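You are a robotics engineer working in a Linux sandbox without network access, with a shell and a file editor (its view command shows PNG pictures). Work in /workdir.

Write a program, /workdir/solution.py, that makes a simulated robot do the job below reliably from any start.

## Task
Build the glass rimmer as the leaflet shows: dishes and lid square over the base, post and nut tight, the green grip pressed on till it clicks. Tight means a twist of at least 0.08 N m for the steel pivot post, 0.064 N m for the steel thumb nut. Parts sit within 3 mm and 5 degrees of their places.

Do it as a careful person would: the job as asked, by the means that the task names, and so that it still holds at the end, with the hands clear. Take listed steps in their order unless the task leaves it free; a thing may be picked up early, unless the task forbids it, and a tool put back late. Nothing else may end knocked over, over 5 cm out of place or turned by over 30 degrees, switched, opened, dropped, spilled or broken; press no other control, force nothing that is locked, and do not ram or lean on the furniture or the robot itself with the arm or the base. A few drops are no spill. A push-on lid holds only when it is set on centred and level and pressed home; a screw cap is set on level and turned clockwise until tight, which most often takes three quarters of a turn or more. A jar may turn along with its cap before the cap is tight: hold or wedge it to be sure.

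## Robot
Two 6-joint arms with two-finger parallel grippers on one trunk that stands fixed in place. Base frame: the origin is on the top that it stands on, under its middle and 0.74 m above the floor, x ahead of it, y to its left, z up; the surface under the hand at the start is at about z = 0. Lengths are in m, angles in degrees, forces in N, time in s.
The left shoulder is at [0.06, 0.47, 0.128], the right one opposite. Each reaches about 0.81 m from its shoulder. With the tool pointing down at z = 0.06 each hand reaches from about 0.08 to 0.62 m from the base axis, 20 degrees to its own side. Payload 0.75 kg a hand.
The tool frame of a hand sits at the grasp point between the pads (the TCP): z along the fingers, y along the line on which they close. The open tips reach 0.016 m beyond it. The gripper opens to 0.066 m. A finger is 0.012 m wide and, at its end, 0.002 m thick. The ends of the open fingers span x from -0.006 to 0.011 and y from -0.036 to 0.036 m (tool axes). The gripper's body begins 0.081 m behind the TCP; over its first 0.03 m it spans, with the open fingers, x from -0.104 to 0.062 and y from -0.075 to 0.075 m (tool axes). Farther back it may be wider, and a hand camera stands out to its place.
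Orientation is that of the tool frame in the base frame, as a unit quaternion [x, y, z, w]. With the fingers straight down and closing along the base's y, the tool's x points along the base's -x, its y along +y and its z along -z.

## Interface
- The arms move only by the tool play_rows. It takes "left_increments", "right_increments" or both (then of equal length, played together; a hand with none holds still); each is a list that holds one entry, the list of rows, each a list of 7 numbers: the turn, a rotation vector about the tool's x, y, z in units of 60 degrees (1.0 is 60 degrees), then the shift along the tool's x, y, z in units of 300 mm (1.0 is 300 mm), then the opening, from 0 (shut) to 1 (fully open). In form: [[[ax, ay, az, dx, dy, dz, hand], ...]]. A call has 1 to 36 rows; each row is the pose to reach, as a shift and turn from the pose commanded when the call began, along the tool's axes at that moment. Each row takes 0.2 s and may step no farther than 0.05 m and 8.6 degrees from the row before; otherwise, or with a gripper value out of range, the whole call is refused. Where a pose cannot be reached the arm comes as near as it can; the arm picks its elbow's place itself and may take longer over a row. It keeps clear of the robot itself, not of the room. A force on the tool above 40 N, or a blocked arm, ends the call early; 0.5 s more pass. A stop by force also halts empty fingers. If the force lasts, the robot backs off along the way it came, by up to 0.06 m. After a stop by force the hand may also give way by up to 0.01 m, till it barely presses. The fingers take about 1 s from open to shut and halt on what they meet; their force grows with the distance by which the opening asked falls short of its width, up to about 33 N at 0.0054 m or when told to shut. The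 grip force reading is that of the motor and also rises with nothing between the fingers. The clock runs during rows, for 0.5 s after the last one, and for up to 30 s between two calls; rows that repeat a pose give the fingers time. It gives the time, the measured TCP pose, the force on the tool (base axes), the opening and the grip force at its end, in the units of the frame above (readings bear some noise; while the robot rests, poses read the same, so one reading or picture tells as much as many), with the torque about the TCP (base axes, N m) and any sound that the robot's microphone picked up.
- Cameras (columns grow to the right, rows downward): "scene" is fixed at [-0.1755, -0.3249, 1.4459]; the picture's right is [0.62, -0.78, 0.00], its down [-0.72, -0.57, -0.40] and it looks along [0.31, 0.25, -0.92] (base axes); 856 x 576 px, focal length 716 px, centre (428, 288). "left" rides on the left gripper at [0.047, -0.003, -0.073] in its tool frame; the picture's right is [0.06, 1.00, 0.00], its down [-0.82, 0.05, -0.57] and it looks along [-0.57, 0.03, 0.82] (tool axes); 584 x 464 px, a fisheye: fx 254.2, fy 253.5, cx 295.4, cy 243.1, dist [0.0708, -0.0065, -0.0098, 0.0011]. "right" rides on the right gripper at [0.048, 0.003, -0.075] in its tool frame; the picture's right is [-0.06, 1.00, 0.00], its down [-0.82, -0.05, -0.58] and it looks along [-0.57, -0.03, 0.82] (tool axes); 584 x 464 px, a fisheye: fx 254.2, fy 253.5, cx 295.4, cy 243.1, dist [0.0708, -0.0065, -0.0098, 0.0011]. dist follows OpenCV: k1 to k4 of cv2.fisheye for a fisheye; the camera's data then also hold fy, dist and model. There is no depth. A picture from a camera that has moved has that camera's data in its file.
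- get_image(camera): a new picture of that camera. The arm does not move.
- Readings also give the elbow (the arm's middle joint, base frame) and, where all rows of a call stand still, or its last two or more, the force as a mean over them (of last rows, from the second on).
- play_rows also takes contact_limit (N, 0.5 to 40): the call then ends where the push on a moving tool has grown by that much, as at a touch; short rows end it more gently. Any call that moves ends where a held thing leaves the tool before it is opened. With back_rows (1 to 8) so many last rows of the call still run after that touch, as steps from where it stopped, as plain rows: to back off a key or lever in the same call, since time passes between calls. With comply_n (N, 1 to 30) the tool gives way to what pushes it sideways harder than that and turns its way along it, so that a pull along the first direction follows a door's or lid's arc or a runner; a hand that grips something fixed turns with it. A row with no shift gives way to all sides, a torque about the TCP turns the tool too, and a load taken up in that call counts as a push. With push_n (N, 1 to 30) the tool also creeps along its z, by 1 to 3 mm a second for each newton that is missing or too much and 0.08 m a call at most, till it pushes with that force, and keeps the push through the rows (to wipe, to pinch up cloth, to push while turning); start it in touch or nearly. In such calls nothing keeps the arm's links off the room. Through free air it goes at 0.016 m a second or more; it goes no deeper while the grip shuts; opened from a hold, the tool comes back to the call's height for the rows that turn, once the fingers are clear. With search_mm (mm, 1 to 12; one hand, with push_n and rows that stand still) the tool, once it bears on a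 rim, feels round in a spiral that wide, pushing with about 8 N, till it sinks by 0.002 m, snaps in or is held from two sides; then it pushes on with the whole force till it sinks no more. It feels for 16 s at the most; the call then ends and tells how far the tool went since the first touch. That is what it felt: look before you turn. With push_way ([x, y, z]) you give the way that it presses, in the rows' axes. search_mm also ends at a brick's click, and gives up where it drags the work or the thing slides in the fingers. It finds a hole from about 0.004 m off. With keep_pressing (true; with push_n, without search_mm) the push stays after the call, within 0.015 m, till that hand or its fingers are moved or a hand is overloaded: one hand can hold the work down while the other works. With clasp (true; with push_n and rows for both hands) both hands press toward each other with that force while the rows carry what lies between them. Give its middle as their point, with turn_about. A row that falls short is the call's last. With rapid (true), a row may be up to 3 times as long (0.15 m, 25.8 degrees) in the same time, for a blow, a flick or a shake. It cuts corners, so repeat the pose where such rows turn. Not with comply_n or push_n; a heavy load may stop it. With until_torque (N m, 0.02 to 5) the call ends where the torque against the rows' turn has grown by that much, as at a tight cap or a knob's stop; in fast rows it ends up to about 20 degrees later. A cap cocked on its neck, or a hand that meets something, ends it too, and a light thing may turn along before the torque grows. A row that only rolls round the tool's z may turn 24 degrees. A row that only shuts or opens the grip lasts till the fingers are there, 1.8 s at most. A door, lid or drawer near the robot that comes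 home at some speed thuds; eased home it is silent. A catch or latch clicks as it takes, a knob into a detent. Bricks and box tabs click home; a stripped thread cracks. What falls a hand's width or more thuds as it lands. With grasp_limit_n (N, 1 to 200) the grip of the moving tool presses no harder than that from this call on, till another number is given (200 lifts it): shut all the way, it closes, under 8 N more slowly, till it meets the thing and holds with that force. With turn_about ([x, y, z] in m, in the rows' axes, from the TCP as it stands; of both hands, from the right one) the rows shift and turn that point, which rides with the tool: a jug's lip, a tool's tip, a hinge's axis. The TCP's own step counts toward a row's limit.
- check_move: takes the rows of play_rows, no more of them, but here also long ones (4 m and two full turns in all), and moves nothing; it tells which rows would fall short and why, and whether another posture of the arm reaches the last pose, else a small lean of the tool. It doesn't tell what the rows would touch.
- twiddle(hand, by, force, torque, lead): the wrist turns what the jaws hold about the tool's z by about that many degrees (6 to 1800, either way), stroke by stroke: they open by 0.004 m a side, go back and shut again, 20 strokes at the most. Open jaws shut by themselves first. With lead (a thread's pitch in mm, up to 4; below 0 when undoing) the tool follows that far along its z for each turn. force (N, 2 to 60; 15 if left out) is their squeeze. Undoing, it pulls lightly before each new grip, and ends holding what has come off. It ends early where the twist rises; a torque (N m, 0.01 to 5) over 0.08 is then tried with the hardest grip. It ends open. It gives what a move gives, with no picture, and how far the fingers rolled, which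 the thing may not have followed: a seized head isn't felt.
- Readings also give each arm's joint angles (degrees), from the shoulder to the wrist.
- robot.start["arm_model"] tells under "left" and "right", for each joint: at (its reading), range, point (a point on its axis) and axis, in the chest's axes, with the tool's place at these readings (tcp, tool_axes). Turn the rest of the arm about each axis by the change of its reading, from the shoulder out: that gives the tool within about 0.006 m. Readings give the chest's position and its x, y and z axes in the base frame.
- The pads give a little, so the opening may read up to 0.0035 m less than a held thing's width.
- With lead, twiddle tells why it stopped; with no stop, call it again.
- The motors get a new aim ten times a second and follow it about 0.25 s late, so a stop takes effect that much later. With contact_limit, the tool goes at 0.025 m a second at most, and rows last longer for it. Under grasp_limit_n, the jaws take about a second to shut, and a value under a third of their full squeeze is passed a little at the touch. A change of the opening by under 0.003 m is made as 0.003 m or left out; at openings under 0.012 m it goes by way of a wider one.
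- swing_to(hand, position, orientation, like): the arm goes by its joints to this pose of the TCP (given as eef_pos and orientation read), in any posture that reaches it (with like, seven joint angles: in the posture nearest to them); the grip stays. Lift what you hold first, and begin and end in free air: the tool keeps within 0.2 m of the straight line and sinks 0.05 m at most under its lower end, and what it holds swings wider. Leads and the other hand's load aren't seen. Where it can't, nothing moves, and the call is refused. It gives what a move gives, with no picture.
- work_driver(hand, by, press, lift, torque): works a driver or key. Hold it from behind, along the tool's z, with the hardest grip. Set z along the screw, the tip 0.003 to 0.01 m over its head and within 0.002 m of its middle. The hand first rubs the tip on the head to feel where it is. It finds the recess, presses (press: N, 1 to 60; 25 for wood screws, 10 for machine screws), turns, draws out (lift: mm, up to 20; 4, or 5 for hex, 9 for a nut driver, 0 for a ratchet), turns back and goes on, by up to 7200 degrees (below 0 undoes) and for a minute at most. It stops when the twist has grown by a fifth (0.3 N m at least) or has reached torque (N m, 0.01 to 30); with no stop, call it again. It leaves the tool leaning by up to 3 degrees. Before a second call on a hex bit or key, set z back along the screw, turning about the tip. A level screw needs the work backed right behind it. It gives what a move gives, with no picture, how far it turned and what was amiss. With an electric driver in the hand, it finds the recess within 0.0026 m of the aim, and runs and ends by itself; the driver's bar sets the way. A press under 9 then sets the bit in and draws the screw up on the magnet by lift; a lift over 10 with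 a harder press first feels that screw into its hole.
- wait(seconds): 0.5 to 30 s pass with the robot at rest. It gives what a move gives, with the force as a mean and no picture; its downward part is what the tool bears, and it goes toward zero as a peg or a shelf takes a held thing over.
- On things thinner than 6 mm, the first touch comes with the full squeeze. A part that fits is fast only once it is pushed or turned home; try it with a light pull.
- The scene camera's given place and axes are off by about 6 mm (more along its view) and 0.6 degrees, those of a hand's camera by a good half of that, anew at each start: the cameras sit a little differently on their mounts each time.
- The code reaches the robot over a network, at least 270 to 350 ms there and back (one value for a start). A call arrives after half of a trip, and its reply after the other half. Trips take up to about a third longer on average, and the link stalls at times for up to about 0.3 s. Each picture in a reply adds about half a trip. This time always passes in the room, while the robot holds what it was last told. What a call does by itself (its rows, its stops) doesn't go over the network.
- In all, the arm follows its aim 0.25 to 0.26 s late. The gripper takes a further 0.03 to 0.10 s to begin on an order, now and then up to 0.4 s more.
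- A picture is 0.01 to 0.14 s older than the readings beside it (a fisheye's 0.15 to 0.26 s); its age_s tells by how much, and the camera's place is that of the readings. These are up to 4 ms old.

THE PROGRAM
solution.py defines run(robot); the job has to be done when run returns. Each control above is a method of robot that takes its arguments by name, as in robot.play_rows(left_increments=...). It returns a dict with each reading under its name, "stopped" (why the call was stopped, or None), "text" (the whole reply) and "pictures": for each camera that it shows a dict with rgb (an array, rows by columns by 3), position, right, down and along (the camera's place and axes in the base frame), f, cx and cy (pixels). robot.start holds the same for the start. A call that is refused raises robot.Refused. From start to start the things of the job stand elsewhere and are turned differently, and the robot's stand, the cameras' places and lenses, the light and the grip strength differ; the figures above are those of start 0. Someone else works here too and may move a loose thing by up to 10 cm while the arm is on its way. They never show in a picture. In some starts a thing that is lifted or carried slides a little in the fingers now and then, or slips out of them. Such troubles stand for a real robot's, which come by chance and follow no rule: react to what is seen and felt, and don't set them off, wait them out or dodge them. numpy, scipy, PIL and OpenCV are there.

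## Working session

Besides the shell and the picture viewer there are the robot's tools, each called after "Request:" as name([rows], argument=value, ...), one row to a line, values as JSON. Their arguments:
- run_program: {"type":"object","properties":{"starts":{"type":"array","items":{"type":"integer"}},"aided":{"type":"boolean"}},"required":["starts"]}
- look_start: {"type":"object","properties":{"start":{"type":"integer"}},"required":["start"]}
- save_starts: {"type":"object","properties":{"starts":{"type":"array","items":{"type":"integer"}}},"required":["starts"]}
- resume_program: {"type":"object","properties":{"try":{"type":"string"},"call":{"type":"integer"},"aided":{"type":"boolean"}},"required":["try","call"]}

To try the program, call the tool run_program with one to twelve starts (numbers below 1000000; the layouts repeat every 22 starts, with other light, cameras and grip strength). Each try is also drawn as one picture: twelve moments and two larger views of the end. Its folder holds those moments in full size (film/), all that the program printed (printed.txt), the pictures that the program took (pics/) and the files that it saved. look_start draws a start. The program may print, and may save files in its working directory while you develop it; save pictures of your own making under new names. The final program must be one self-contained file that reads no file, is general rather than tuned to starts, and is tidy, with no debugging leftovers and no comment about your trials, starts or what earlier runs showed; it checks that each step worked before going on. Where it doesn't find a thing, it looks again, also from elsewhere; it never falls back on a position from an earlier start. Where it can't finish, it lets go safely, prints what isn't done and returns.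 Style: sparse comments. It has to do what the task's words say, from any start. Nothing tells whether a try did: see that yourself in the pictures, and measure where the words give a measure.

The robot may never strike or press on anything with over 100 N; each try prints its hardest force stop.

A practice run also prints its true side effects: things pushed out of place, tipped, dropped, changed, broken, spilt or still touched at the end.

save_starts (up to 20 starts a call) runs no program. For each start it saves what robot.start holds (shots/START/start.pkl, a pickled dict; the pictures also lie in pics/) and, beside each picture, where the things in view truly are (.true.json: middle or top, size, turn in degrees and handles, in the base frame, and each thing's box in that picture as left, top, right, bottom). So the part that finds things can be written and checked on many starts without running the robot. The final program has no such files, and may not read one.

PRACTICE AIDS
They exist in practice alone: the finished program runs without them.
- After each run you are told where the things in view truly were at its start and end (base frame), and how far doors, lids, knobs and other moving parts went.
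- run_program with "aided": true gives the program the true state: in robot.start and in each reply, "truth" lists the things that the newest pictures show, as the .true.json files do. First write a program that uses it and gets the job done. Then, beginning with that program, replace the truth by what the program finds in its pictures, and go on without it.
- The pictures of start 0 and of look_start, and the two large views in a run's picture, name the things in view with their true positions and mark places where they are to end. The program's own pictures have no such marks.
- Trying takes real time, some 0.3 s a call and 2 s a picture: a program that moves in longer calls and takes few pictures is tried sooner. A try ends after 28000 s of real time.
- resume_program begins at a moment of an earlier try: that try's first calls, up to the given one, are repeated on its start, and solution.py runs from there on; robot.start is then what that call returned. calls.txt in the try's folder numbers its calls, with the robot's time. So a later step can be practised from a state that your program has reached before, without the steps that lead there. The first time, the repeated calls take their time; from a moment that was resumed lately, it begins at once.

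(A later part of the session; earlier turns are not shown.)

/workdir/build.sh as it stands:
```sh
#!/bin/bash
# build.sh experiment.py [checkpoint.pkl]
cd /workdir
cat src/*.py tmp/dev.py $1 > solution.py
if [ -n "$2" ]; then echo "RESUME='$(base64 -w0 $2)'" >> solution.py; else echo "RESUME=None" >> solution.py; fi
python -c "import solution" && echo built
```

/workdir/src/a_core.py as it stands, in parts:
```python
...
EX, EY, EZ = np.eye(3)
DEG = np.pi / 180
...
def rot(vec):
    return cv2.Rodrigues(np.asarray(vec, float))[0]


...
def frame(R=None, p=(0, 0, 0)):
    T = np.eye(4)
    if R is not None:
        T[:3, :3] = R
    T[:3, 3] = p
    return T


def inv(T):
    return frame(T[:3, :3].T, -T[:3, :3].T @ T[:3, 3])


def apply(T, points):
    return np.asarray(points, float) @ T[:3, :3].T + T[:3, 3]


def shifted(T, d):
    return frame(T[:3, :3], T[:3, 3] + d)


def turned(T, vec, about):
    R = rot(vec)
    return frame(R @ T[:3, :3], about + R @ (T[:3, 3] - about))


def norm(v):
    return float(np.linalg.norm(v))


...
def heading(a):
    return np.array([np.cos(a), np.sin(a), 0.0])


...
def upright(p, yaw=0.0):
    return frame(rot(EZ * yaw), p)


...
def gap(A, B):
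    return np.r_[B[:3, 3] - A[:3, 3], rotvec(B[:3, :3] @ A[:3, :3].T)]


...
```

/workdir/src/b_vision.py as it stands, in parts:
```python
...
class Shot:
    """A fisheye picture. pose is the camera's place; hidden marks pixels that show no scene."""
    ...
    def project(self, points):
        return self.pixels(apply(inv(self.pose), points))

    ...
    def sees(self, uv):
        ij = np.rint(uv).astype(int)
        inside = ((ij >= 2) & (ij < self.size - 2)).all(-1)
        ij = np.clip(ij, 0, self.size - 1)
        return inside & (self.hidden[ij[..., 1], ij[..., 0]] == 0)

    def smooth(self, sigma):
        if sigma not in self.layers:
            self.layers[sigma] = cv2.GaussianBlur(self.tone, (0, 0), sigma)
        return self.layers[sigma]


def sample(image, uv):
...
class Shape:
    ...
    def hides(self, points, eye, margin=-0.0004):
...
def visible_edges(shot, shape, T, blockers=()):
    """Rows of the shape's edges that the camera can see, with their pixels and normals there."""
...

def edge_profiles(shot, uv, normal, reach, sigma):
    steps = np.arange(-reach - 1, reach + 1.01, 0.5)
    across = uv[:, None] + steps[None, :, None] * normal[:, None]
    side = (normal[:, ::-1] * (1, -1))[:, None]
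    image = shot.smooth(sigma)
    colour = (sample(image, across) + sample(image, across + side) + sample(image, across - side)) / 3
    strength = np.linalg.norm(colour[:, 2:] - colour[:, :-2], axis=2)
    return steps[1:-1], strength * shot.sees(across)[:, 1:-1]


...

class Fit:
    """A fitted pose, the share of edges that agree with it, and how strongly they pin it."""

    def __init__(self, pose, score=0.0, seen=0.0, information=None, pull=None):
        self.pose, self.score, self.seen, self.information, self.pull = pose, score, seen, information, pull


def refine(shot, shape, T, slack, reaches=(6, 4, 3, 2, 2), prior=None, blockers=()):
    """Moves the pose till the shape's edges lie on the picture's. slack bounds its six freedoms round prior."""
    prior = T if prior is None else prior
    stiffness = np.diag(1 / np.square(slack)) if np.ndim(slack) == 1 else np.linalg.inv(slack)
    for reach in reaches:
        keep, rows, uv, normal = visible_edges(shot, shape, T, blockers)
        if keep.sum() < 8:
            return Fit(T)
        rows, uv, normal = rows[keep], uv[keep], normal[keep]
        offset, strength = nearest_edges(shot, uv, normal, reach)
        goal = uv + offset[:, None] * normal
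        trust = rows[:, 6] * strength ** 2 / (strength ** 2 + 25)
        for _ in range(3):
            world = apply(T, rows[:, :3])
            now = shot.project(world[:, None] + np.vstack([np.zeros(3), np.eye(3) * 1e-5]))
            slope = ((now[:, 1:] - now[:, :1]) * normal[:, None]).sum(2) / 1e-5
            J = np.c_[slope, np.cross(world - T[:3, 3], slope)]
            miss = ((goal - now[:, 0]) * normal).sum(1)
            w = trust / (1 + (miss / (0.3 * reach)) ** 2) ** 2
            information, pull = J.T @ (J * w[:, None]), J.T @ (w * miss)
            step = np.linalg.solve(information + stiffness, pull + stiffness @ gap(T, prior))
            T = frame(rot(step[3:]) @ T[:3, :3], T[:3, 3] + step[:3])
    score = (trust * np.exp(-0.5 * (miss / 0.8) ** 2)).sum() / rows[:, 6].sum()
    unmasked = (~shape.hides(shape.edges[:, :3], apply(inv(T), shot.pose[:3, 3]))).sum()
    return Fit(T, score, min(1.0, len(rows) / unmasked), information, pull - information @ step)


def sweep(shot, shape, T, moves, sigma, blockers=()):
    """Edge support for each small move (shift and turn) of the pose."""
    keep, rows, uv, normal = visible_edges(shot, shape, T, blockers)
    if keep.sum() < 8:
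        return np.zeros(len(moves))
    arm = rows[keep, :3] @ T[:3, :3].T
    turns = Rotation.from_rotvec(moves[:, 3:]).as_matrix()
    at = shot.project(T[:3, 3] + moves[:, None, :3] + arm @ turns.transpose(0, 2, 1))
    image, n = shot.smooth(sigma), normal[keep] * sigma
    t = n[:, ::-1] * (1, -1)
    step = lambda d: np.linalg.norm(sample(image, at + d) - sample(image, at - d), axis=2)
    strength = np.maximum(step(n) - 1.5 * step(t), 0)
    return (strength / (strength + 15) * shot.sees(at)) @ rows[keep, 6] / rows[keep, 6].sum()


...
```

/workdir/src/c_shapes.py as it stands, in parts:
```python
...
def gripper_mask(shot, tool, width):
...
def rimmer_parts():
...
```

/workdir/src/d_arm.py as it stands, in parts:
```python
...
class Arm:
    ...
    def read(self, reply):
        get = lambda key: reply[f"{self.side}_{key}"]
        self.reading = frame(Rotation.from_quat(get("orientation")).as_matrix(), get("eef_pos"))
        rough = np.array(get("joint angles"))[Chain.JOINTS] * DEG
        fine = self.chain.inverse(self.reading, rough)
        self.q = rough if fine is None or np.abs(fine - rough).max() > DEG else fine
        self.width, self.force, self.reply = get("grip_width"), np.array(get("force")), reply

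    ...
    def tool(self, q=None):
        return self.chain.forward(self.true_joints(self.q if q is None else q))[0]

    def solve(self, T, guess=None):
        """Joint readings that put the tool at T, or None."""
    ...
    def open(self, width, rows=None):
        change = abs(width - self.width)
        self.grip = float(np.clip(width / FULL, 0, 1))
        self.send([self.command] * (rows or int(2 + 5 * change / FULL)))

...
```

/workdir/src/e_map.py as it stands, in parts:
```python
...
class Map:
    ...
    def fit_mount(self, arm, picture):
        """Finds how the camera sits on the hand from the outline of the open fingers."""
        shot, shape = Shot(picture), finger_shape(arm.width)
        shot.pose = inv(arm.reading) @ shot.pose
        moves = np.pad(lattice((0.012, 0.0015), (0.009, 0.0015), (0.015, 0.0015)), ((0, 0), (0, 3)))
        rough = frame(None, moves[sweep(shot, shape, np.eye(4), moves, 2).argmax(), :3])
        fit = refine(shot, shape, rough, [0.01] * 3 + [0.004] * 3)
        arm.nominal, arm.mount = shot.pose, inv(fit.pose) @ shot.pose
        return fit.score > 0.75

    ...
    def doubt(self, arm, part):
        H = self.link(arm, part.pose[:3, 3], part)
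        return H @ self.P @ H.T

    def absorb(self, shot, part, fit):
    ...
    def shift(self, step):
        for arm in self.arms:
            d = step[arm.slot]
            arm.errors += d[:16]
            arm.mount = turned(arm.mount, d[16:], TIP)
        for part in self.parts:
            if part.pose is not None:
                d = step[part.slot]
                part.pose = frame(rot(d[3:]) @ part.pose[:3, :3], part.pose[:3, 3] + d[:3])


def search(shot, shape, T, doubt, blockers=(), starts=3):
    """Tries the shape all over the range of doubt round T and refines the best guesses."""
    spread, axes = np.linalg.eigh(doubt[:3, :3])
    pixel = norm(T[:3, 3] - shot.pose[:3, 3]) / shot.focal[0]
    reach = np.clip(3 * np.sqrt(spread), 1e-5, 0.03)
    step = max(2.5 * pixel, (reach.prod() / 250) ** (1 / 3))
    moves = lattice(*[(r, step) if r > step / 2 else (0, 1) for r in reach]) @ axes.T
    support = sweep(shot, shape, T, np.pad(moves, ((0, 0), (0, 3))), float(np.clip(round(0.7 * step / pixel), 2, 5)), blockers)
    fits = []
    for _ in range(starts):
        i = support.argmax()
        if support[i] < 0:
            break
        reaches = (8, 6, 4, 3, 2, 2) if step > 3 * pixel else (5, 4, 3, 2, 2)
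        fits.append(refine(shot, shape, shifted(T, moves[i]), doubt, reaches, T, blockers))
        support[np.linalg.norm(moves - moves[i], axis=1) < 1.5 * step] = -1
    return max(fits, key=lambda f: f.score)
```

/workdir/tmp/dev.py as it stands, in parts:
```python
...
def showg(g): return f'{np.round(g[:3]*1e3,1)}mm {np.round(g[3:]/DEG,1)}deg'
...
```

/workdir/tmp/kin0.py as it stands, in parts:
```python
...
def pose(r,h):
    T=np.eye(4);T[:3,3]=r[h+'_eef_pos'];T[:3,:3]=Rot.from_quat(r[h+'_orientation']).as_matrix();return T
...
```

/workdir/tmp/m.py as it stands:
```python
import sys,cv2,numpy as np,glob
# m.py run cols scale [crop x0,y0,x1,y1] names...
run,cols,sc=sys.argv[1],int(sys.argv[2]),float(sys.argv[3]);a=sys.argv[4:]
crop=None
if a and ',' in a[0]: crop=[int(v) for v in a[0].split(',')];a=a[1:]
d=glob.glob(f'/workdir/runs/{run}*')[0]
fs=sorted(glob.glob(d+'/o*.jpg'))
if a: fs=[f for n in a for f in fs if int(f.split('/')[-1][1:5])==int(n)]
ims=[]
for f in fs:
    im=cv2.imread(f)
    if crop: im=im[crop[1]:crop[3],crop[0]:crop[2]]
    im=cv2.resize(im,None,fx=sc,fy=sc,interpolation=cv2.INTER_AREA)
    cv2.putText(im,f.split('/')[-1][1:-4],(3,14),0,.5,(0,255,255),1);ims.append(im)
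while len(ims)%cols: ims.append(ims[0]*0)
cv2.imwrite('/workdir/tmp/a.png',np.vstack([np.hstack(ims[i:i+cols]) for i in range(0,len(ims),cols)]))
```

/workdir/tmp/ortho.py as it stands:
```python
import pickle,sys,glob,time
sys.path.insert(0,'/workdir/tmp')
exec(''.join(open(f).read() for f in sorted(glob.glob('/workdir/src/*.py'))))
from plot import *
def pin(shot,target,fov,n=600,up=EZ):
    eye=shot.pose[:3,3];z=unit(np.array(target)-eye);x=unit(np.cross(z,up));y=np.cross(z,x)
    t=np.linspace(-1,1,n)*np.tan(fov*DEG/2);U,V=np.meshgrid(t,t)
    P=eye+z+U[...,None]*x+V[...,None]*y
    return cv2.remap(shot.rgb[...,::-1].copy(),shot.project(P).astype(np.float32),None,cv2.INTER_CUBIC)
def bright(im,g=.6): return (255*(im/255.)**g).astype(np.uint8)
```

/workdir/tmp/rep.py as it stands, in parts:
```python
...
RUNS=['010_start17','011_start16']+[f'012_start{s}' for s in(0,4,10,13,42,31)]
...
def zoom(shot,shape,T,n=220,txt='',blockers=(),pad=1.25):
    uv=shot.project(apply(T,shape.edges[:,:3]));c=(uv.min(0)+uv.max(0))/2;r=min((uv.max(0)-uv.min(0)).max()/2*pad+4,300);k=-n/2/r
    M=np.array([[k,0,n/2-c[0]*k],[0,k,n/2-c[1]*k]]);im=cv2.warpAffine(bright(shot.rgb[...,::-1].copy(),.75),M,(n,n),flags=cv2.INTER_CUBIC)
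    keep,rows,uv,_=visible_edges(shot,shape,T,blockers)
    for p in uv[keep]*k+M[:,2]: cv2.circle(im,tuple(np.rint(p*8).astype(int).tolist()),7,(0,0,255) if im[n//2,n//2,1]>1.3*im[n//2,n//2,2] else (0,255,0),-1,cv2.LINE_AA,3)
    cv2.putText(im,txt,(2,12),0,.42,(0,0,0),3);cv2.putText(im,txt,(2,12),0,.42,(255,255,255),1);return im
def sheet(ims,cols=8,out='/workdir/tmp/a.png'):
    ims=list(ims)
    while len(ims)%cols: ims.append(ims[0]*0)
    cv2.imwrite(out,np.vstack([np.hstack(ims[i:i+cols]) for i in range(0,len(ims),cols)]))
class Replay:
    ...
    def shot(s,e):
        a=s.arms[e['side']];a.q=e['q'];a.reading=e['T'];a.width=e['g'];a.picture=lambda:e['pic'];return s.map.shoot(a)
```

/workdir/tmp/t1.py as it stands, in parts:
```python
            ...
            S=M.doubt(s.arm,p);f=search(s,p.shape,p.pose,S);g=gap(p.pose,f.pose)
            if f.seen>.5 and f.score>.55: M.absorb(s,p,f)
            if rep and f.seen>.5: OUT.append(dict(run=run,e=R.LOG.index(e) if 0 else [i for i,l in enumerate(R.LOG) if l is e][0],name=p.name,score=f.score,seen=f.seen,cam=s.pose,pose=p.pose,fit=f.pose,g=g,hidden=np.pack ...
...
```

```bash
cd /workdir; cut -c1-420 runs/014_start12/log.txt; ls runs/014_start12
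```

```text
[59 123s p0] [343.   10.1  26.4] yaw -92.0 z [ -1.4 -40.5] [ 49.2  30.2 100.   62.8  31.3 -96.5]
[62 129s p2]  look left black base 0.61 0.91 innov [-1.3 -1.7 -0.6]mm [ 0.2 -0.2 -0.6]deg now [284.1   2.5   0. ] yaw 178.0 z [-0. -0.] TRUE [284.   3.   0.] yaw 178.0 tilt 0
[69 142s p2]   go True [-0.1 -0.6  1.5]mm [0.2 0.  0.2]deg
[70 145s p2] width 0.0032
[72 145s p4]  look left black base 0.24 0.67 innov [-0.3  0.4 -0.1]mm [ 0.   0.2 -0. ]deg now [284.1   2.5   0. ] yaw 178.0 z [-0. -0.] TRUE [284.  13.   0.] yaw 168.0 tilt 0
[76 156s p5]  held steel post 0.76 1.00 change [ 0.2  0.2 -0.8]mm [-0.1 -0.2 -0. ]deg now [201.    6.2  41.3] yaw 163.5 z [-0.5  0.1] TRUE [205.   3.  40.] yaw 164.0 tilt 1
[76 156s p5]  look right black base 0.23 0.33 innov [-2.3  5.9  0.9]mm [0.9 0.2 0. ]deg now [284.1   2.5   0. ] yaw 178.0 z [-0. -0.] TRUE [284.  12.   0.] yaw 168.0 tilt 0
[80 162s p5]   go True [-0.3  0.  -1.2]mm [-0.4 -0.  -0.2]deg
[81 162s p6]  held steel post 0.72 1.00 change [-0.   0.1 -0. ]mm [-0.1 -0.  -0. ]deg now [202.2   4.9  22.4] yaw 163.2 z [-0.1  0.2] TRUE [207.   2.  20.] yaw 164.0 tilt 2
[81 162s p6]  look right black base 0.23 0.33 innov [-2.1  5.7  0.4]mm [ 0.8  0.3 -0. ]deg now [284.1   2.5   0. ] yaw 178.0 z [-0. -0.] TRUE [284.  12.   0.] yaw 168.0 tilt 0
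[82 164s p6]   go True [-0.2 -0.5  0.6]mm [-0.4 -0.  -0.2]deg
[83 164s p7]  held steel post 0.77 1.00 change [ 0.  0. -0.]mm [-0. -0. -0.]deg now [202.2   4.5  22.4] yaw 163.2 z [-0.1  0.3] TRUE [207.   2.  20.] yaw 164.0 tilt 2
[83 164s p7]  look right black base 0.26 0.33 innov [-2.6  5.6  0.4]mm [0.8 0.3 0. ]deg now [284.1   2.5   0. ] yaw 178.0 z [-0. -0.] TRUE [284.  12.   0.] yaw 168.0 tilt 0
[84 164s p8]  look left black base 0.29 0.66 innov [-1.   1.  -0.9]mm [-0.2  0.7 -0.1]deg now [284.1   2.5   0. ] yaw 178.0 z [-0. -0.] TRUE [284.  12.   0.] yaw 168.0 tilt 0
[84 164s p8] == checkpoint above
[85 168s p8] None at [203.    8.2  11.1] yaw 163.2 z [-0.2 -0.3] [0.5 0.7 2.3] [-0.12, -0.03, -0.09]
[86 168s p9]  held steel post 0.72 1.00 change [-0.  -0.   0.3]mm [-0.   0.1 -0. ]deg now [203.3   8.2  10.2] yaw 163.1 z [-0.2 -0.4] TRUE [208.   5.   8.] yaw 164.0 tilt 2
[86 168s p9]  look right black base 0.26 0.37 innov [-0.9  6.4  1.3]mm [ 0.9  0.1 -0.1]deg now [284.1   2.5   0. ] yaw 178.0 z [-0. -0.] TRUE [284.  12.   0.] yaw 168.0 tilt 0
[86 168s p9] == checkpoint on
[87 180s p9]   > twiddle {'hand': 'right', 'by': 360, 'force': 15, 'torque': 0.12, 'lead': 1.25} fingers rolled: 13.0 | strokes: 2 | stopped: the twist at the wrist rose to the torque asked for
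[87 180s p9] q [ 73.8  30.3  71.9  -1.   75.8 116.5] [201.1   7.5  93.9] yaw -31.4 z [-1.1  0.7] 0.0225 [-0.3 -3.6 -0.1] [0.18, 0.02, 0.03]
[89 180s p11]  look right steel post 0.49 1.00 innov [ 0.4  1.9 -1.3]mm [-1.4 -1.5  0. ]deg now [202.2   6.4   8.8] yaw -0.0 z [-1.2  1.3] TRUE [204.   2.   8.] yaw 145.0 tilt 3
[89 180s p11]  look right black base 0.29 0.80 innov [-1.7  9.2  1.2]mm [1.  0.1 0.4]deg now [283.9   2.1   0. ] yaw 178.0 z [-0. -0.] TRUE [284.  12.   0.] yaw 168.0 tilt 0
[90 241s p11]   > twiddle {'hand': 'right', 'by': 360, 'force': 15, 'torque': 0.12, 'lead': 1.25} fingers rolled: 8.0 | strokes: 1 | stopped: the grip shut on nothing
[90 241s p11] q [ 73.4  31.4  72.1  -0.7  75.1 143.4] [203.9   6.8  83.7] yaw 47.6 z [-1.5  0.2] 0.0 [1.8 5.  0.7] [-0.1, 0.1, 0.0]
[92 241s p13]  look right steel post 0.27 0.54 innov [-6.  -8.3  7.4]mm [ 1.  -0.5 -0.1]deg now [202.   5.  10.] yaw 0.0 z [0. 0.] TRUE [185. -56. -44.] yaw 168.0 tilt 94
[92 241s p13]  look right black base 0.30 0.67 innov [-2.8  8.3  2.1]mm [1.  0.1 0.5]deg now [283.9   2.1   0. ] yaw 178.0 z [-0. -0.] TRUE [284.  12.   0.] yaw 168.0 tilt 0
calls.txt
ck_above_84.pkl
ck_on_86.pkl
film
film.png
log.txt
o0062_left.jpg
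o0072_left.jpg
o0076_right.jpg
o0081_right.jpg
o0083_right.jpg
o0084_left.jpg
o0086_right.jpg
o0089_right.jpg
o0092_right.jpg
pics
printed.txt
shots.pkl
solution.py
```

```bash
cd /workdir
cat > tmp/t4.py <<'E'
exec(open('/workdir/tmp/ortho.py').read())
exec(open('/workdir/tmp/dev.py').read());exec(open('/workdir/tmp/job0.py').read())
import json
def loadck(f):
    global TAP
    TAP=None
    class U(pickle.Unpickler):
        def persistent_load(s,k): return None if k=='robot' else globals()[k]
    return U(io.BytesIO(zlib.decompress(open(f,'rb').read()))).load()[1]
J=loadck('runs/013_start12/ck_home_37.pkl')
for a in J.arms: print(a.errors/DEG, np.sqrt(np.diag(J.map.P))[a.slot]/DEG, showg(gap(a.nominal,a.mount)))
TR={'base0':(J.base.shape,upright([.258,.0135,0],126*DEG)),'base1':(J.base.shape,upright([.284,.003,0],178*DEG)),'post':(J.post.shape,upright([.315,-.447,.009])),'sponge':(J.parts[2].shape,upright([.448,-.456,.009])),'lid':(J.parts[9].shape,upright(np.array([.435,-.225,.009])-heading(165*DEG)*.018,165*DEG))}
for f in sorted(glob.glob('runs/013_start12/pics/*t.json'))[2:]:
    d=json.load(open(f));d['rgb']=cv2.imread(f[:-4]+'png')[...,::-1];a=J.left if 'left' in f else J.right;n=int(f.split('/')[-1][:3])
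    s=Shot(d);T=s.pose@inv(a.nominal);a.errors[10:]=0;e=a.errors.copy();a.errors*=0;q=a.solve(T);a.errors=e;s.pose=a.tool(q)@a.mount;s.hidden=gripper_mask(s,a.tool(q),.066 if n<30 else .03)
    for k,(sh,P) in TR.items():
        if k=='base0' and n>36 or k=='base1' and n<37 or norm((P[:3,3]-s.pose[:3,3])[:2])>.2: continue
        best=None
        for rx in(-2,0,2):
            for ry in(-2,0,2):
                f_=search(s,sh,turned(P,np.array([rx,ry,0])*DEG,P[:3,3]),np.diag([.004,.004,.003,.05,.05,.05])**2,starts=1)
                if best is None or f_.score>best.score: best=f_
        if best.seen>.5: print(n,a.side,k,np.round(q/DEG),f'{best.score:.2f} {best.seen:.2f}',showg(gap(P,best.pose)))
E
python tmp/t4.py
```

```text
[-1.2 -0.6  0.3  3.3  1.1 -0.3 -0.2  0.3 -0.   0.   0.  -0.  -0.   0.1  0.  -0. ] [0.3 0.7 0.7 0.3 0.4 0.8 1.3 1.6 1.7 1.7 0.1 0.1 0.1 0.2 0.2 0.2 0.2 0.2 0.3] [ 3.7  1.8 -5.6]mm [0.1 0.1 0.1]deg
[-0.7 -0.2  0.2  1.9  1.4 -4.8 -0.2  0.2 -0.   0.  -0.1  0.   0.  -0.2 -0.  -0.1] [0.3 0.8 0.8 0.4 0.6 0.9 1.4 1.6 1.7 1.7 0.1 0.1 0.1 0.2 0.2 0.2 0.2 0.2 0.3] [-2.3 -0.4 -0.2]mm [ 0.1 -0.1  0. ]deg
5 right base0 [68. 35. 52.  0. 92. 22.] 0.80 1.00 [-0.1 -2.3  1.7]mm [-1.4 -0.8 -1. ]deg
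6 right base0 [68. 35. 52.  0. 92. 22.] 0.82 1.00 [ 0.  -2.1  1.5]mm [-1.  -1.3 -0.9]deg
9 right base0 [ 67.  36.  58.  -0.  85. 120.] 0.79 0.99 [ 0.1 -0.7  0.2]mm [-1.9 -1.1 -0.3]deg
10 right base0 [ 67.  36.  58.  -0.  85. 120.] 0.80 0.98 [ 0.1 -0.7  0.3]mm [-1.7 -0.7 -0.2]deg
14 right base0 [ 68.  36.  63.  -1.  80. -56.] 0.81 0.95 [-1.8 -0.9  0.7]mm [-0.1 -1.4 -0.3]deg
15 right base0 [ 68.  36.  63.  -1.  80. -56.] 0.80 0.95 [-1.9 -0.9  0.6]mm [-0.1 -1.3 -0.1]deg
21 left base0 [67. 30. 63. -0. 88. 21.] 0.75 1.00 [-0.1 -1.  -0. ]mm [-0.5  0.3 -0.1]deg
22 left base0 [67. 30. 63. -0. 88. 21.] 0.76 1.00 [-0.1 -1.  -0. ]mm [-0.6  0.1  0. ]deg
25 left base0 [ 67.  31.  68.  -2.  81. 119.] 0.81 0.99 [-1.1 -1.8  0.4]mm [ 0.3  0.2 -0.2]deg
26 left base0 [ 67.  31.  68.  -2.  81. 119.] 0.79 0.99 [-1.  -1.9  0.3]mm [ 0.3  0.1 -0.1]deg
30 left base0 [ 67.  32.  71.  -3.  76. -58.] 0.73 0.86 [ 0.4 -1.8  0.7]mm [ 0.4 -0.6  0.5]deg
31 left base0 [ 67.  32.  71.  -3.  76. -58.] 0.72 0.86 [ 0.4 -1.9  0.6]mm [ 0.3 -0.6  0.5]deg
35 left base0 [61. 32. 75. -3. 72.  6.] 0.66 0.82 [-0.4 -1.9 -0.7]mm [-0.3  0.1  0.4]deg
36 left base0 [61. 32. 75. -3. 72.  6.] 0.68 0.82 [-0.4 -1.9 -0.7]mm [-0.4 -0.   1.1]deg
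45 left base1 [63. 27. 82. -2. 71. 62.] 0.76 0.89 [-0.4 -1.6 -0.4]mm [-0.1 -0.4  0. ]deg
48 left base1 [67. 34. 63. -3. 82. 49.] 0.71 0.88 [-0.3 -1.1  0.5]mm [-0.2  0.2 -0.1]deg
54 right base1 [69. 33. 65. -2. 81. 56.] 0.76 0.84 [-0.5  0.2  1.8]mm [-0.7 -2.4 -1.3]deg
59 right post [  5. -19. 119.  -1.  78.  -8.] 0.75 1.00 [-5.6 -8.5 -0.4]mm [-2.5  0.1 -0. ]deg
60 right post [  5. -19. 119.  -1.  78.  -8.] 0.73 1.00 [-5.5 -8.3 -0.5]mm [-2.5  0.  -0. ]deg
63 right post [  5. -17. 125.  -2.  71.  -8.] 0.77 1.00 [-5.  -6.7 -0.7]mm [-2.3 -0.   0. ]deg
63 right sponge [  5. -17. 125.  -2.  71.  -8.] 0.75 0.52 [-4.3 -6.4 -1. ]mm [-1.4 -0.3  0. ]deg
66 right post [  5. -14. 132.  -2.  60.  -8.] 0.74 1.00 [-5.2 -4.4 -0.2]mm [-2.2 -0.   0. ]deg
66 right sponge [  5. -14. 132.  -2.  60.  -8.] 0.76 0.55 [-4.  -3.2 -0.5]mm [-1.9 -0.5  0. ]deg
71 right post [  6. -14. 132.  -2.  61.  -8.] 0.75 1.00 [-4.7 -4.1  0. ]mm [-1.1  0.2 -0. ]deg
71 right sponge [  6. -14. 132.  -2.  61.  -8.] 0.48 0.54 [-2.8 -2.6 -1.9]mm [-0.1 -0.5  0. ]deg
74 right post [  6. -18. 126.  -2.  71.  -8.] 0.49 1.00 [6.9 4.8 1.7]mm [ 1.5 -1.2  0. ]deg
74 right sponge [  6. -18. 126.  -2.  71.  -8.] 0.30 0.59 [-12.1   3.7  -4.8]mm [-3.8 -2.6  0.1]deg
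```

```bash
cd /workdir && cat > tmp/b1.py <<'E'
exec(open('/workdir/tmp/rep.py').read())
F=pickle.load(open('tmp/fits.pkl','rb'));LOGS={r:pickle.load(open(f'runs/{r}/log.pkl','rb'))[1] for r in RUNS}
SH={p.name:p for p in rimmer_parts()}
rng=np.random.default_rng(0)
def cases(name,n,near=.24):
    C=[o for o in F if name in o['name'] and o['seen']>.7 and norm(o['pose'][:3,3]-o['cam'][:3,3])<near]
    for i in np.random.default_rng(1).permutation(len(C))[:n]:
        o=C[i];s=Shot(LOGS[o['run']][o['e']]['pic']);s.pose=o['cam'];s.hidden=np.unpackbits(o['hidden'])[:464*584].reshape(464,584);yield o,s,SH[o['name']]
def bench(fn,names=('base','dish','lid','post','sponge','spacer','nut','grip'),n=20,reps=3):
    for name in names:
        E=[];Sc=[];t=0
        r=np.random.default_rng(2)
        for o,s,p in cases(name,n):
            sig=np.array([.004,.004,.003,.035,.035,.04 if p.eyed else .001]);es=[];sc=[]
            for k in range(reps):
                d=r.normal(size=6)*sig;T=frame(rot(d[3:])@o['pose'][:3,:3],o['pose'][:3,3]+d[:3])
                t0=time.time();f=fn(s,p.shape,T,np.diag(sig**2));t+=time.time()-t0
                keep,rows,uv,nn=visible_edges(s,p.shape,o['pose']);es.append(gap(o['pose'],f.pose));sc.append(f.score)
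            E+=es;Sc.append(sc)
        E=np.array(E);Sc=np.array(Sc);loss=Sc.max(1,keepdims=True)-Sc
        print(f'{name:7s} n{len(E)} t{t/len(E):.2f} score {Sc.mean():.3f} min {Sc.min():.2f} loss>.05 {np.mean(loss>.05):.2f} | err50',np.median(abs(E),0)[:3]*1e3,np.median(abs(E),0)[3:5]/DEG,'95',np.percentile(abs(E),95,0)[:3]*1e3,np.percentile(abs(E),95,0)[3:5]/DEG,'mean z %.2f'%(E[:,2].mean()*1e3))
if __name__=='__main__': bench(search)
E
python tmp/b1.py
```

```text
base    n60 t0.11 score 0.687 min 0.47 loss>.05 0.30 | err50 [0.28 0.27 0.66] [0.84 0.51] 95 [2.35 1.89 3.84] [3.74 2.97] mean z -0.94
dish    n6 t0.06 score 0.796 min 0.71 loss>.05 0.17 | err50 [0.06 0.1  0.14] [0.14 0.29] 95 [0.18 0.44 1.55] [1.43 0.37] mean z -0.44Traceback (most recent call last):
  File "/workdir/tmp/b1.py", line 22, in <module>
    if __name__=='__main__': bench(search)
                             ~~~~~^^^^^^^^
  File "/workdir/tmp/b1.py", line 20, in bench
    E=np.array(E);Sc=np.array(Sc);loss=Sc.max(1,keepdims=True)-Sc
                                       ~~~~~~^^^^^^^^^^^^^^^^^
    return umr_maximum(a, axis, None, out, keepdims, initial, where)
numpy.exceptions.AxisError: axis 1 is out of bounds for array of dimension 1
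```

```bash
cd /workdir && python - <<'E'
s=open('src/b_vision.py').read()
a=s.index('def edge_profiles');b=s.index('class Fit')
s=s[:a]+'''def edge_peaks(shot, uv, normal, reach):
    """Along each normal, in half pixels: where edges lie, and how far each one is trusted."""
    steps = np.arange(-reach - 1, reach + 1.01, 0.5)
    across = uv[:, None] + steps[None, :, None] * normal[:, None]
    side = (normal[:, ::-1] * (1, -1))[:, None]
    image = shot.smooth(0.6)
    colour = (sample(image, across) + sample(image, across + side) + sample(image, across - side)) / 3
    strength = np.linalg.norm(colour[:, 2:] - colour[:, :-2], axis=2) * shot.sees(across)[:, 1:-1]
    a, b, c = strength[:, :-2], strength[:, 1:-1], strength[:, 2:]
    peak = (b > a) & (b >= c) & (a > 0) & (c > 0)
    place = steps[2:-2] + 0.25 * (a - c) / np.minimum(a - 2 * b + c, -1e-6) * peak
    return place, peak * (0.6 * b ** 2 / (b ** 2 + 25) + 0.4 * b / (b + 20))


'''+s[b:]
a=s.index('def refine');b=s.index('def sweep')
s=s[:a]+'''def nudged(T, step):
    return frame(rot(step[3:]) @ T[:3, :3], T[:3, 3] + step[:3])


def refine(shot, shape, T, doubt, prior, blockers=(), scatter=0.0, blurs=(1.2, 0.8)):
    """Moves the pose till the shape's edges lie on the picture's, from many starts so many pixels apart."""
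    keep, rows, uv, normal = visible_edges(shot, shape, T, blockers)
    if keep.sum() < 8:
        return Fit(T)
    weight, uv, normal, world = rows[keep, 6], uv[keep], normal[keep], apply(T, rows[keep, :3])
    slope = ((shot.project(world[:, None] + np.eye(3) * 1e-5) - uv[:, None]) * normal[:, None]).sum(2) / 1e-5
    J = np.c_[slope, np.cross(world - T[:3, 3], slope)]
    outer = (J[:, :, None] * J[:, None]).reshape(-1, 36)
    stiffness, home, reach = np.linalg.inv(doubt), gap(T, prior), 5 + int(4 * scatter)
    place, trust = edge_peaks(shot, uv, normal, reach)
    x = np.zeros((150 if scatter else 1, 6))
    if scatter:
        spread = np.linalg.cholesky(np.linalg.inv(stiffness / 2 + J.T @ J / len(J) / scatter ** 2))
        x[1:] = np.random.default_rng(0).normal(size=x[1:].shape) @ spread.T
    each = np.arange(len(J))
    for blur in blurs:
        merit = trust[:, None] * np.exp(-0.5 * ((place[:, None] - np.arange(-reach, reach + 0.1, 0.5)[:, None]) / blur) ** 2)
        nearest = merit.argmax(2)
        for _ in range(4):
            now = x @ J.T
            k = nearest[each, np.clip(np.rint(2 * (now + reach)).astype(int), 0, 4 * reach)]
            miss = place[each, k] - now
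            w = weight * trust[each, k] * np.exp(-0.5 * (miss / blur) ** 2)
            information, pull = (w @ outer).reshape(-1, 6, 6), (w * miss) @ J
            step = np.linalg.solve(information + stiffness, (pull + (home - x) @ stiffness)[..., None])[..., 0]
            x += step
    worth = w.sum(1) / weight.sum() - 0.002 * (((home - x) @ stiffness) * (home - x)).sum(1)
    i = worth.argmax()
    unmasked = (~shape.hides(shape.edges[:, :3], apply(inv(T), shot.pose[:3, 3]))).sum()
    fit = Fit(nudged(T, x[i]), w[i].sum() / weight.sum(), min(1.0, len(J) / unmasked), information[i], pull[i] - information[i] @ step[i])
    fit.worth = worth[i]
    return fit


'''+s[b:]
open('src/b_vision.py','w').write(s)
s=open('src/e_map.py').read()
s=s.replace("fit = refine(shot, shape, rough, [0.01] * 3 + [0.004] * 3)","fit = search(shot, shape, rough, np.diag([0.003] * 3 + [0.004] * 3) ** 2)")
s=s.replace("part.pose = frame(rot(d[3:]) @ part.pose[:3, :3], part.pose[:3, 3] + d[:3])","part.pose = nudged(part.pose, d)")
a=s.index("    fits = []")
s=s[:a]+'''    fits = []
    for _ in range(starts):
        i = support.argmax()
        if support[i] >= 0:
            fits.append(refine(shot, shape, shifted(T, moves[i]), doubt, T, blockers, 2, (2.5, 1.4, 0.8)))
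            support[np.linalg.norm(moves - moves[i], axis=1) < max(1.5 * step, 6 * pixel)] = -1
    fit = max(fits, key=lambda f: f.worth)
    fit = refine(shot, shape, fit.pose, doubt, T, blockers, 1.2)
    return refine(shot, shape, fit.pose, doubt, T, blockers)
'''
s=s.replace("starts=3):","starts=2):")
open('src/e_map.py','w').write(s)
s=open('src/b_vision.py').read()
s=s.replace("self.pose, self.score, self.seen, self.information, self.pull = pose, score, seen, information, pull","self.pose, self.score, self.seen, self.information, self.pull = pose, score, seen, information, pull\n        self.worth = -1.0")
open('src/b_vision.py','w').write(s)
E
sed -i "s/def cases(name,n,near=.24):/def cases(name,n):\n    near=.32 if name in('dish','lid','sponge') else .24/" tmp/b1.py; python tmp/b1.py
```

```text
base    n60 t0.12 score 0.634 min 0.47 loss>.05 0.00 | err50 [0.1  0.08 0.25] [0.59 0.41] 95 [0.42 0.75 1.05] [1.99 1.31] mean z -0.11
dish    n60 t0.08 score 0.642 min 0.45 loss>.05 0.02 | err50 [0.21 0.26 0.67] [0.35 0.34] 95 [0.84 1.15 4.51] [0.99 1.48] mean z -0.91
lid     n60 t0.09 score 0.729 min 0.65 loss>.05 0.00 | err50 [0.18 0.13 0.48] [0.32 0.3 ] 95 [0.91 0.62 1.77] [0.94 1.13] mean z 0.50
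post    n60 t0.05 score 0.569 min 0.24 loss>.05 0.07 | err50 [0.16 0.26 0.96] [0.46 0.19] 95 [0.61 1.18 2.72] [1.06 1.92] mean z -0.41
sponge  n60 t0.05 score 0.669 min 0.59 loss>.05 0.00 | err50 [0.32 0.11 0.48] [0.42 0.2 ] 95 [1.38 0.63 1.42] [1.05 0.5 ] mean z -0.23
spacer  n60 t0.05 score 0.646 min 0.46 loss>.05 0.02 | err50 [0.37 0.19 0.61] [0.62 0.6 ] 95 [1.39 0.95 2.52] [2.95 2.49] mean z -0.33
nut     n60 t0.05 score 0.657 min 0.55 loss>.05 0.02 | err50 [0.45 0.59 1.18] [1.03 0.88] 95 [1.9  1.83 2.72] [3.26 2.78] mean z -0.66
grip    n21 t0.03 score 0.610 min 0.55 loss>.05 0.00 | err50 [0.71 0.73 2.  ] [1.57 0.76] 95 [1.66 1.51 4.26] [4.54 3.97] mean z 1.16
```

```bash
cd /workdir && python - <<'E'
s=open('src/e_map.py').read()
s=s.replace("        return H @ self.P @ H.T\n","        return 1.5 * H @ self.P @ H.T + np.diag([0.0012] * 3 + [1.2 * DEG] * 3) ** 2\n")
open('src/e_map.py','w').write(s)
E
sed -i 's/f.score>.55/f.score>.5/' tmp/t1.py; python tmp/t1.py; python tmp/b1.py
```

```text
010_start17 4 (array([ 1.54, -1.2 ,  0.68, -1.05, -2.96, -2.26]), array([1.45, 0.65, 0.01, 0.01])) (array([ 1.31,  0.03, -0.24, -2.78, -0.43, -0.77]), array([-0.26,  0.05,  0.02, -0.01]))
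011_start16 8 (array([ 1.26,  0.98, -0.74, -2.93,  0.35, -0.17]), array([-0.47, -0.68, -0.07,  0.01])) (array([ 0.15,  0.08, -0.16, -0.34,  0.56,  3.01]), array([ 0.16, -0.5 , -0.73, -0.13]))
012_start0 7 (array([ 0.58,  1.08, -0.54, -2.76,  1.05, -0.28]), array([-1.2 , -0.89, -0.05, -0.03])) (array([-0.6 , -1.06,  0.74,  2.27, -1.23,  4.88]), array([ 0.96,  0.25,  1.02, -0.4 ]))
012_start4 8 (array([-0.5 , -0.27,  0.42,  0.36,  0.45,  5.49]), array([-0.06, -0.72, -0.03, -0.05])) (array([-1.55,  1.71, -1.06,  2.11,  2.34,  2.41]), array([-2.93,  0.12, -2.44,  0.19]))
012_start10 8 (array([-0.5 ,  0.26, -0.05,  0.61,  0.77, -0.81]), array([-0.25, -1.38, -0.01, -0.03])) (array([ 0.52,  0.24, -0.14, -1.53, -0.17, -0.4 ]), array([-0.64,  0.06, -0.47,  0.45]))
012_start13 8 (array([ 3.15, -1.06,  1.  , -5.14, -3.67,  0.34]), array([1.25, 0.16, 0.06, 0.06])) (array([-1.13, -0.44,  0.27,  3.06, -0.37, -1.2 ]), array([-0.39,  0.73,  0.29,  0.13]))
012_start42 7 (array([ 0.22,  0.15,  0.09, -0.79,  0.14,  0.6 ]), array([ 0.1 , -0.76, -0.  , -0.01])) (array([-1.25,  0.33, -0.3 ,  3.1 ,  0.66,  3.83]), array([-1.62,  0.39,  0.23,  0.41]))
012_start31 8 (array([-0.34,  0.68, -0.46,  0.74,  1.11, -0.84]), array([-1.07, -0.76,  0.02,  0.  ])) (array([-0.23, -1.51,  1.  ,  2.18, -1.47, -0.32]), array([ 1.78, -0.02,  1.81, -0.76]))
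black base 79 score [0.47 0.54 0.63 0.68] innov [1.09 1.3  1.18] [0.84 0.63 0.5 ] mean z -0.84 pred [2.23 2.19 2.04]
black lid 38 score [0.6  0.66 0.74 0.77] innov [0.81 1.09 0.63] [0.39 0.37 0.4 ] mean z 0.66 pred [2.42 2.22 2.07]
brass spacer 156 score [0.44 0.58 0.68 0.77] innov [0.36 0.37 0.36] [0.31 0.31 0.02] mean z -0.21 pred [1.38 1.36 1.46]
green grip 44 score [0.55 0.56 0.6  0.65] innov [0.49 0.55 0.51] [0.41 0.39 0.03] mean z -0.32 pred [1.44 1.39 1.47]
pink dish 36 score [0.52 0.58 0.66 0.72] innov [1.26 1.01 0.59] [0.25 0.25 0.08] mean z -0.32 pred [2.31 2.15 1.81]
red dish 29 score [0.52 0.54 0.64 0.69] innov [0.69 1.08 0.83] [0.44 0.6  0.26] mean z -0.53 pred [1.79 1.84 1.64]
steel nut 51 score [0.54 0.61 0.68 0.75] innov [0.47 0.42 0.46] [0.26 0.34 0.02] mean z -0.35 pred [1.49 1.47 1.53]
steel post 58 score [0.46 0.53 0.58 0.64] innov [0.35 0.33 0.24] [0.24 0.2  0.02] mean z -0.07 pred [1.32 1.36 1.45]
white dish 23 score [0.4  0.54 0.67 0.72] innov [0.98 1.12 1.08] [0.49 0.29 0.38] mean z -0.19 pred [2.39 2.3  1.71]
yellow sponge 44 score [0.56 0.6  0.67 0.7 ] innov [0.97 0.61 0.61] [0.25 0.27 0.05] mean z -0.24 pred [1.93 1.81 1.85]
base    n60 t0.13 score 0.634 min 0.47 loss>.05 0.00 | err50 [0.09 0.1  0.34] [0.52 0.27] 95 [0.7  0.91 1.3 ] [1.87 1.4 ] mean z -0.30
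dish    n60 t0.08 score 0.645 min 0.50 loss>.05 0.00 | err50 [0.18 0.19 0.64] [0.35 0.34] 95 [0.46 0.78 1.54] [1.02 1.38] mean z -0.32
lid     n60 t0.08 score 0.723 min 0.65 loss>.05 0.00 | err50 [0.18 0.13 0.54] [0.25 0.37] 95 [0.73 0.51 1.29] [0.82 0.96] mean z 0.40
post    n60 t0.05 score 0.569 min 0.30 loss>.05 0.07 | err50 [0.14 0.17 0.96] [0.37 0.18] 95 [0.44 2.45 2.38] [0.85 0.63] mean z -0.40
sponge  n60 t0.06 score 0.668 min 0.59 loss>.05 0.00 | err50 [0.3  0.1  0.39] [0.26 0.2 ] 95 [1.24 0.47 1.28] [1.07 0.63] mean z -0.15
spacer  n60 t0.05 score 0.645 min 0.45 loss>.05 0.02 | err50 [0.32 0.21 0.64] [0.64 0.61] 95 [1.3  1.   2.43] [3.   2.34] mean z -0.40
nut     n60 t0.06 score 0.657 min 0.55 loss>.05 0.00 | err50 [0.46 0.57 1.24] [1.11 0.85] 95 [1.78 1.54 2.76] [3.63 2.56] mean z -0.76
grip    n21 t0.03 score 0.611 min 0.55 loss>.05 0.05 | err50 [0.55 0.67 1.88] [1.53 1.14] 95 [1.89 1.82 4.46] [4.64 4.03] mean z 0.86
```

```bash
cd /workdir && cat > tmp/b2.py <<'E'
exec(open('/workdir/tmp/b1.py').read().split("if __name__")[0])
L=[]
for o,s,p in cases('base',60):
    f=search(s,p.shape,o['pose'],np.diag([.004,.004,.003,.035,.035,.04])**2);g=gap(o['pose'],f.pose);f0=refine(s,p.shape,o['pose'],np.diag([.001,.001,.001,.002,.002,.01])**2,o['pose'])
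    loc=apply(inv(o['pose']),s.pose[:3,3]);az=np.arctan2(loc[1],loc[0]);w=rot(-EZ*az)@o['pose'][:3,:3].T@g[3:]
    L.append((norm(g[3:5]),o,s,p,f,f0,w,loc))
L.sort(key=lambda x:-x[0])
for n,o,s,p,f,f0,w,loc in L[:30]: print(o['run'],o['e'],f'{f.score:.2f} {f0.score:.2f}',w[:2]/DEG,np.round(loc*1e3))
ims=[]
for n,o,s,p,f,f0,w,loc in L[:3]: ims+=[zoom(s,p.shape,f0.pose,520,'ref'),]
for n,o,s,p,f,f0,w,loc in L[:3]: ims+=[zoom(s,p.shape,f.pose,520,'fit'),]
sheet(ims,3)
E
python tmp/b2.py
```

```text
012_start4 24 0.51 0.41 [-2.38 -3.33] [ 51. -55. 218.]
011_start16 24 0.66 0.66 [-1.75 -0.66] [ 58.   8. 217.]
012_start13 9 0.59 0.54 [-0.34 -1.7 ] [-166.  -63.  143.]
012_start4 25 0.63 0.62 [-0.88  1.43] [ 12.  44. 197.]
012_start4 11 0.61 0.61 [-0.91  1.27] [ 30.  48. 213.]
012_start42 11 0.64 0.63 [0.16 1.49] [-35.  69. 211.]
012_start10 12 0.56 0.52 [ 0.08 -1.39] [ 35. -85. 196.]
012_start4 12 0.49 0.47 [ 1.   -0.78] [ 20. -68. 191.]
012_start31 25 0.69 0.65 [ 0.23 -1.17] [  16. -103.  201.]
012_start31 11 0.71 0.70 [0.38 1.12] [ 19. -69. 215.]
012_start13 13 0.62 0.61 [ 1.18 -0.02] [ 21.  -9. 152.]
011_start16 11 0.76 0.74 [-0.43  1.1 ] [-16.  69. 212.]
011_start16 25 0.67 0.66 [0.05 1.06] [-46.  58. 196.]
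012_start0 11 0.50 0.51 [ 0.82 -0.02] [ 51.  -6. 221.]
010_start17 6 0.60 0.60 [0.74 0.3 ] [ 81.  11. 194.]
012_start13 11 0.67 0.67 [0.58 0.5 ] [ 19. -37. 206.]
012_start10 11 0.69 0.68 [0.57 0.42] [-52.  -9. 218.]
011_start16 13 0.66 0.65 [-0.67  0.15] [  3.  80. 149.]
012_start0 12 0.50 0.51 [-0.62  0.28] [  5. 106. 202.]
012_start31 26 0.62 0.61 [-0.62 -0.02] [108. -43. 154.]
012_start0 25 0.66 0.65 [ 0.6 -0.1] [ 73.   1. 191.]
010_start17 14 0.61 0.60 [-0.59  0.02] [ 89. -74. 138.]
012_start42 12 0.64 0.64 [0.52 0.24] [  7. -36. 190.]
010_start17 12 0.64 0.62 [0.56 0.01] [ 37.  22. 206.]
012_start10 13 0.70 0.68 [-0.32  0.46] [-35.   6. 152.]
010_start17 13 0.64 0.62 [0.23 0.5 ] [ 10. -90. 186.]
012_start42 24 0.66 0.66 [ 0.52 -0.06] [ 22. -10. 217.]
012_start10 23 0.62 0.62 [0.47 0.2 ] [ 40. -59. 213.]
012_start10 24 0.66 0.65 [0.12 0.44] [-77. -35. 194.]
012_start42 13 0.68 0.67 [0.12 0.43] [-15.  71. 150.]
```

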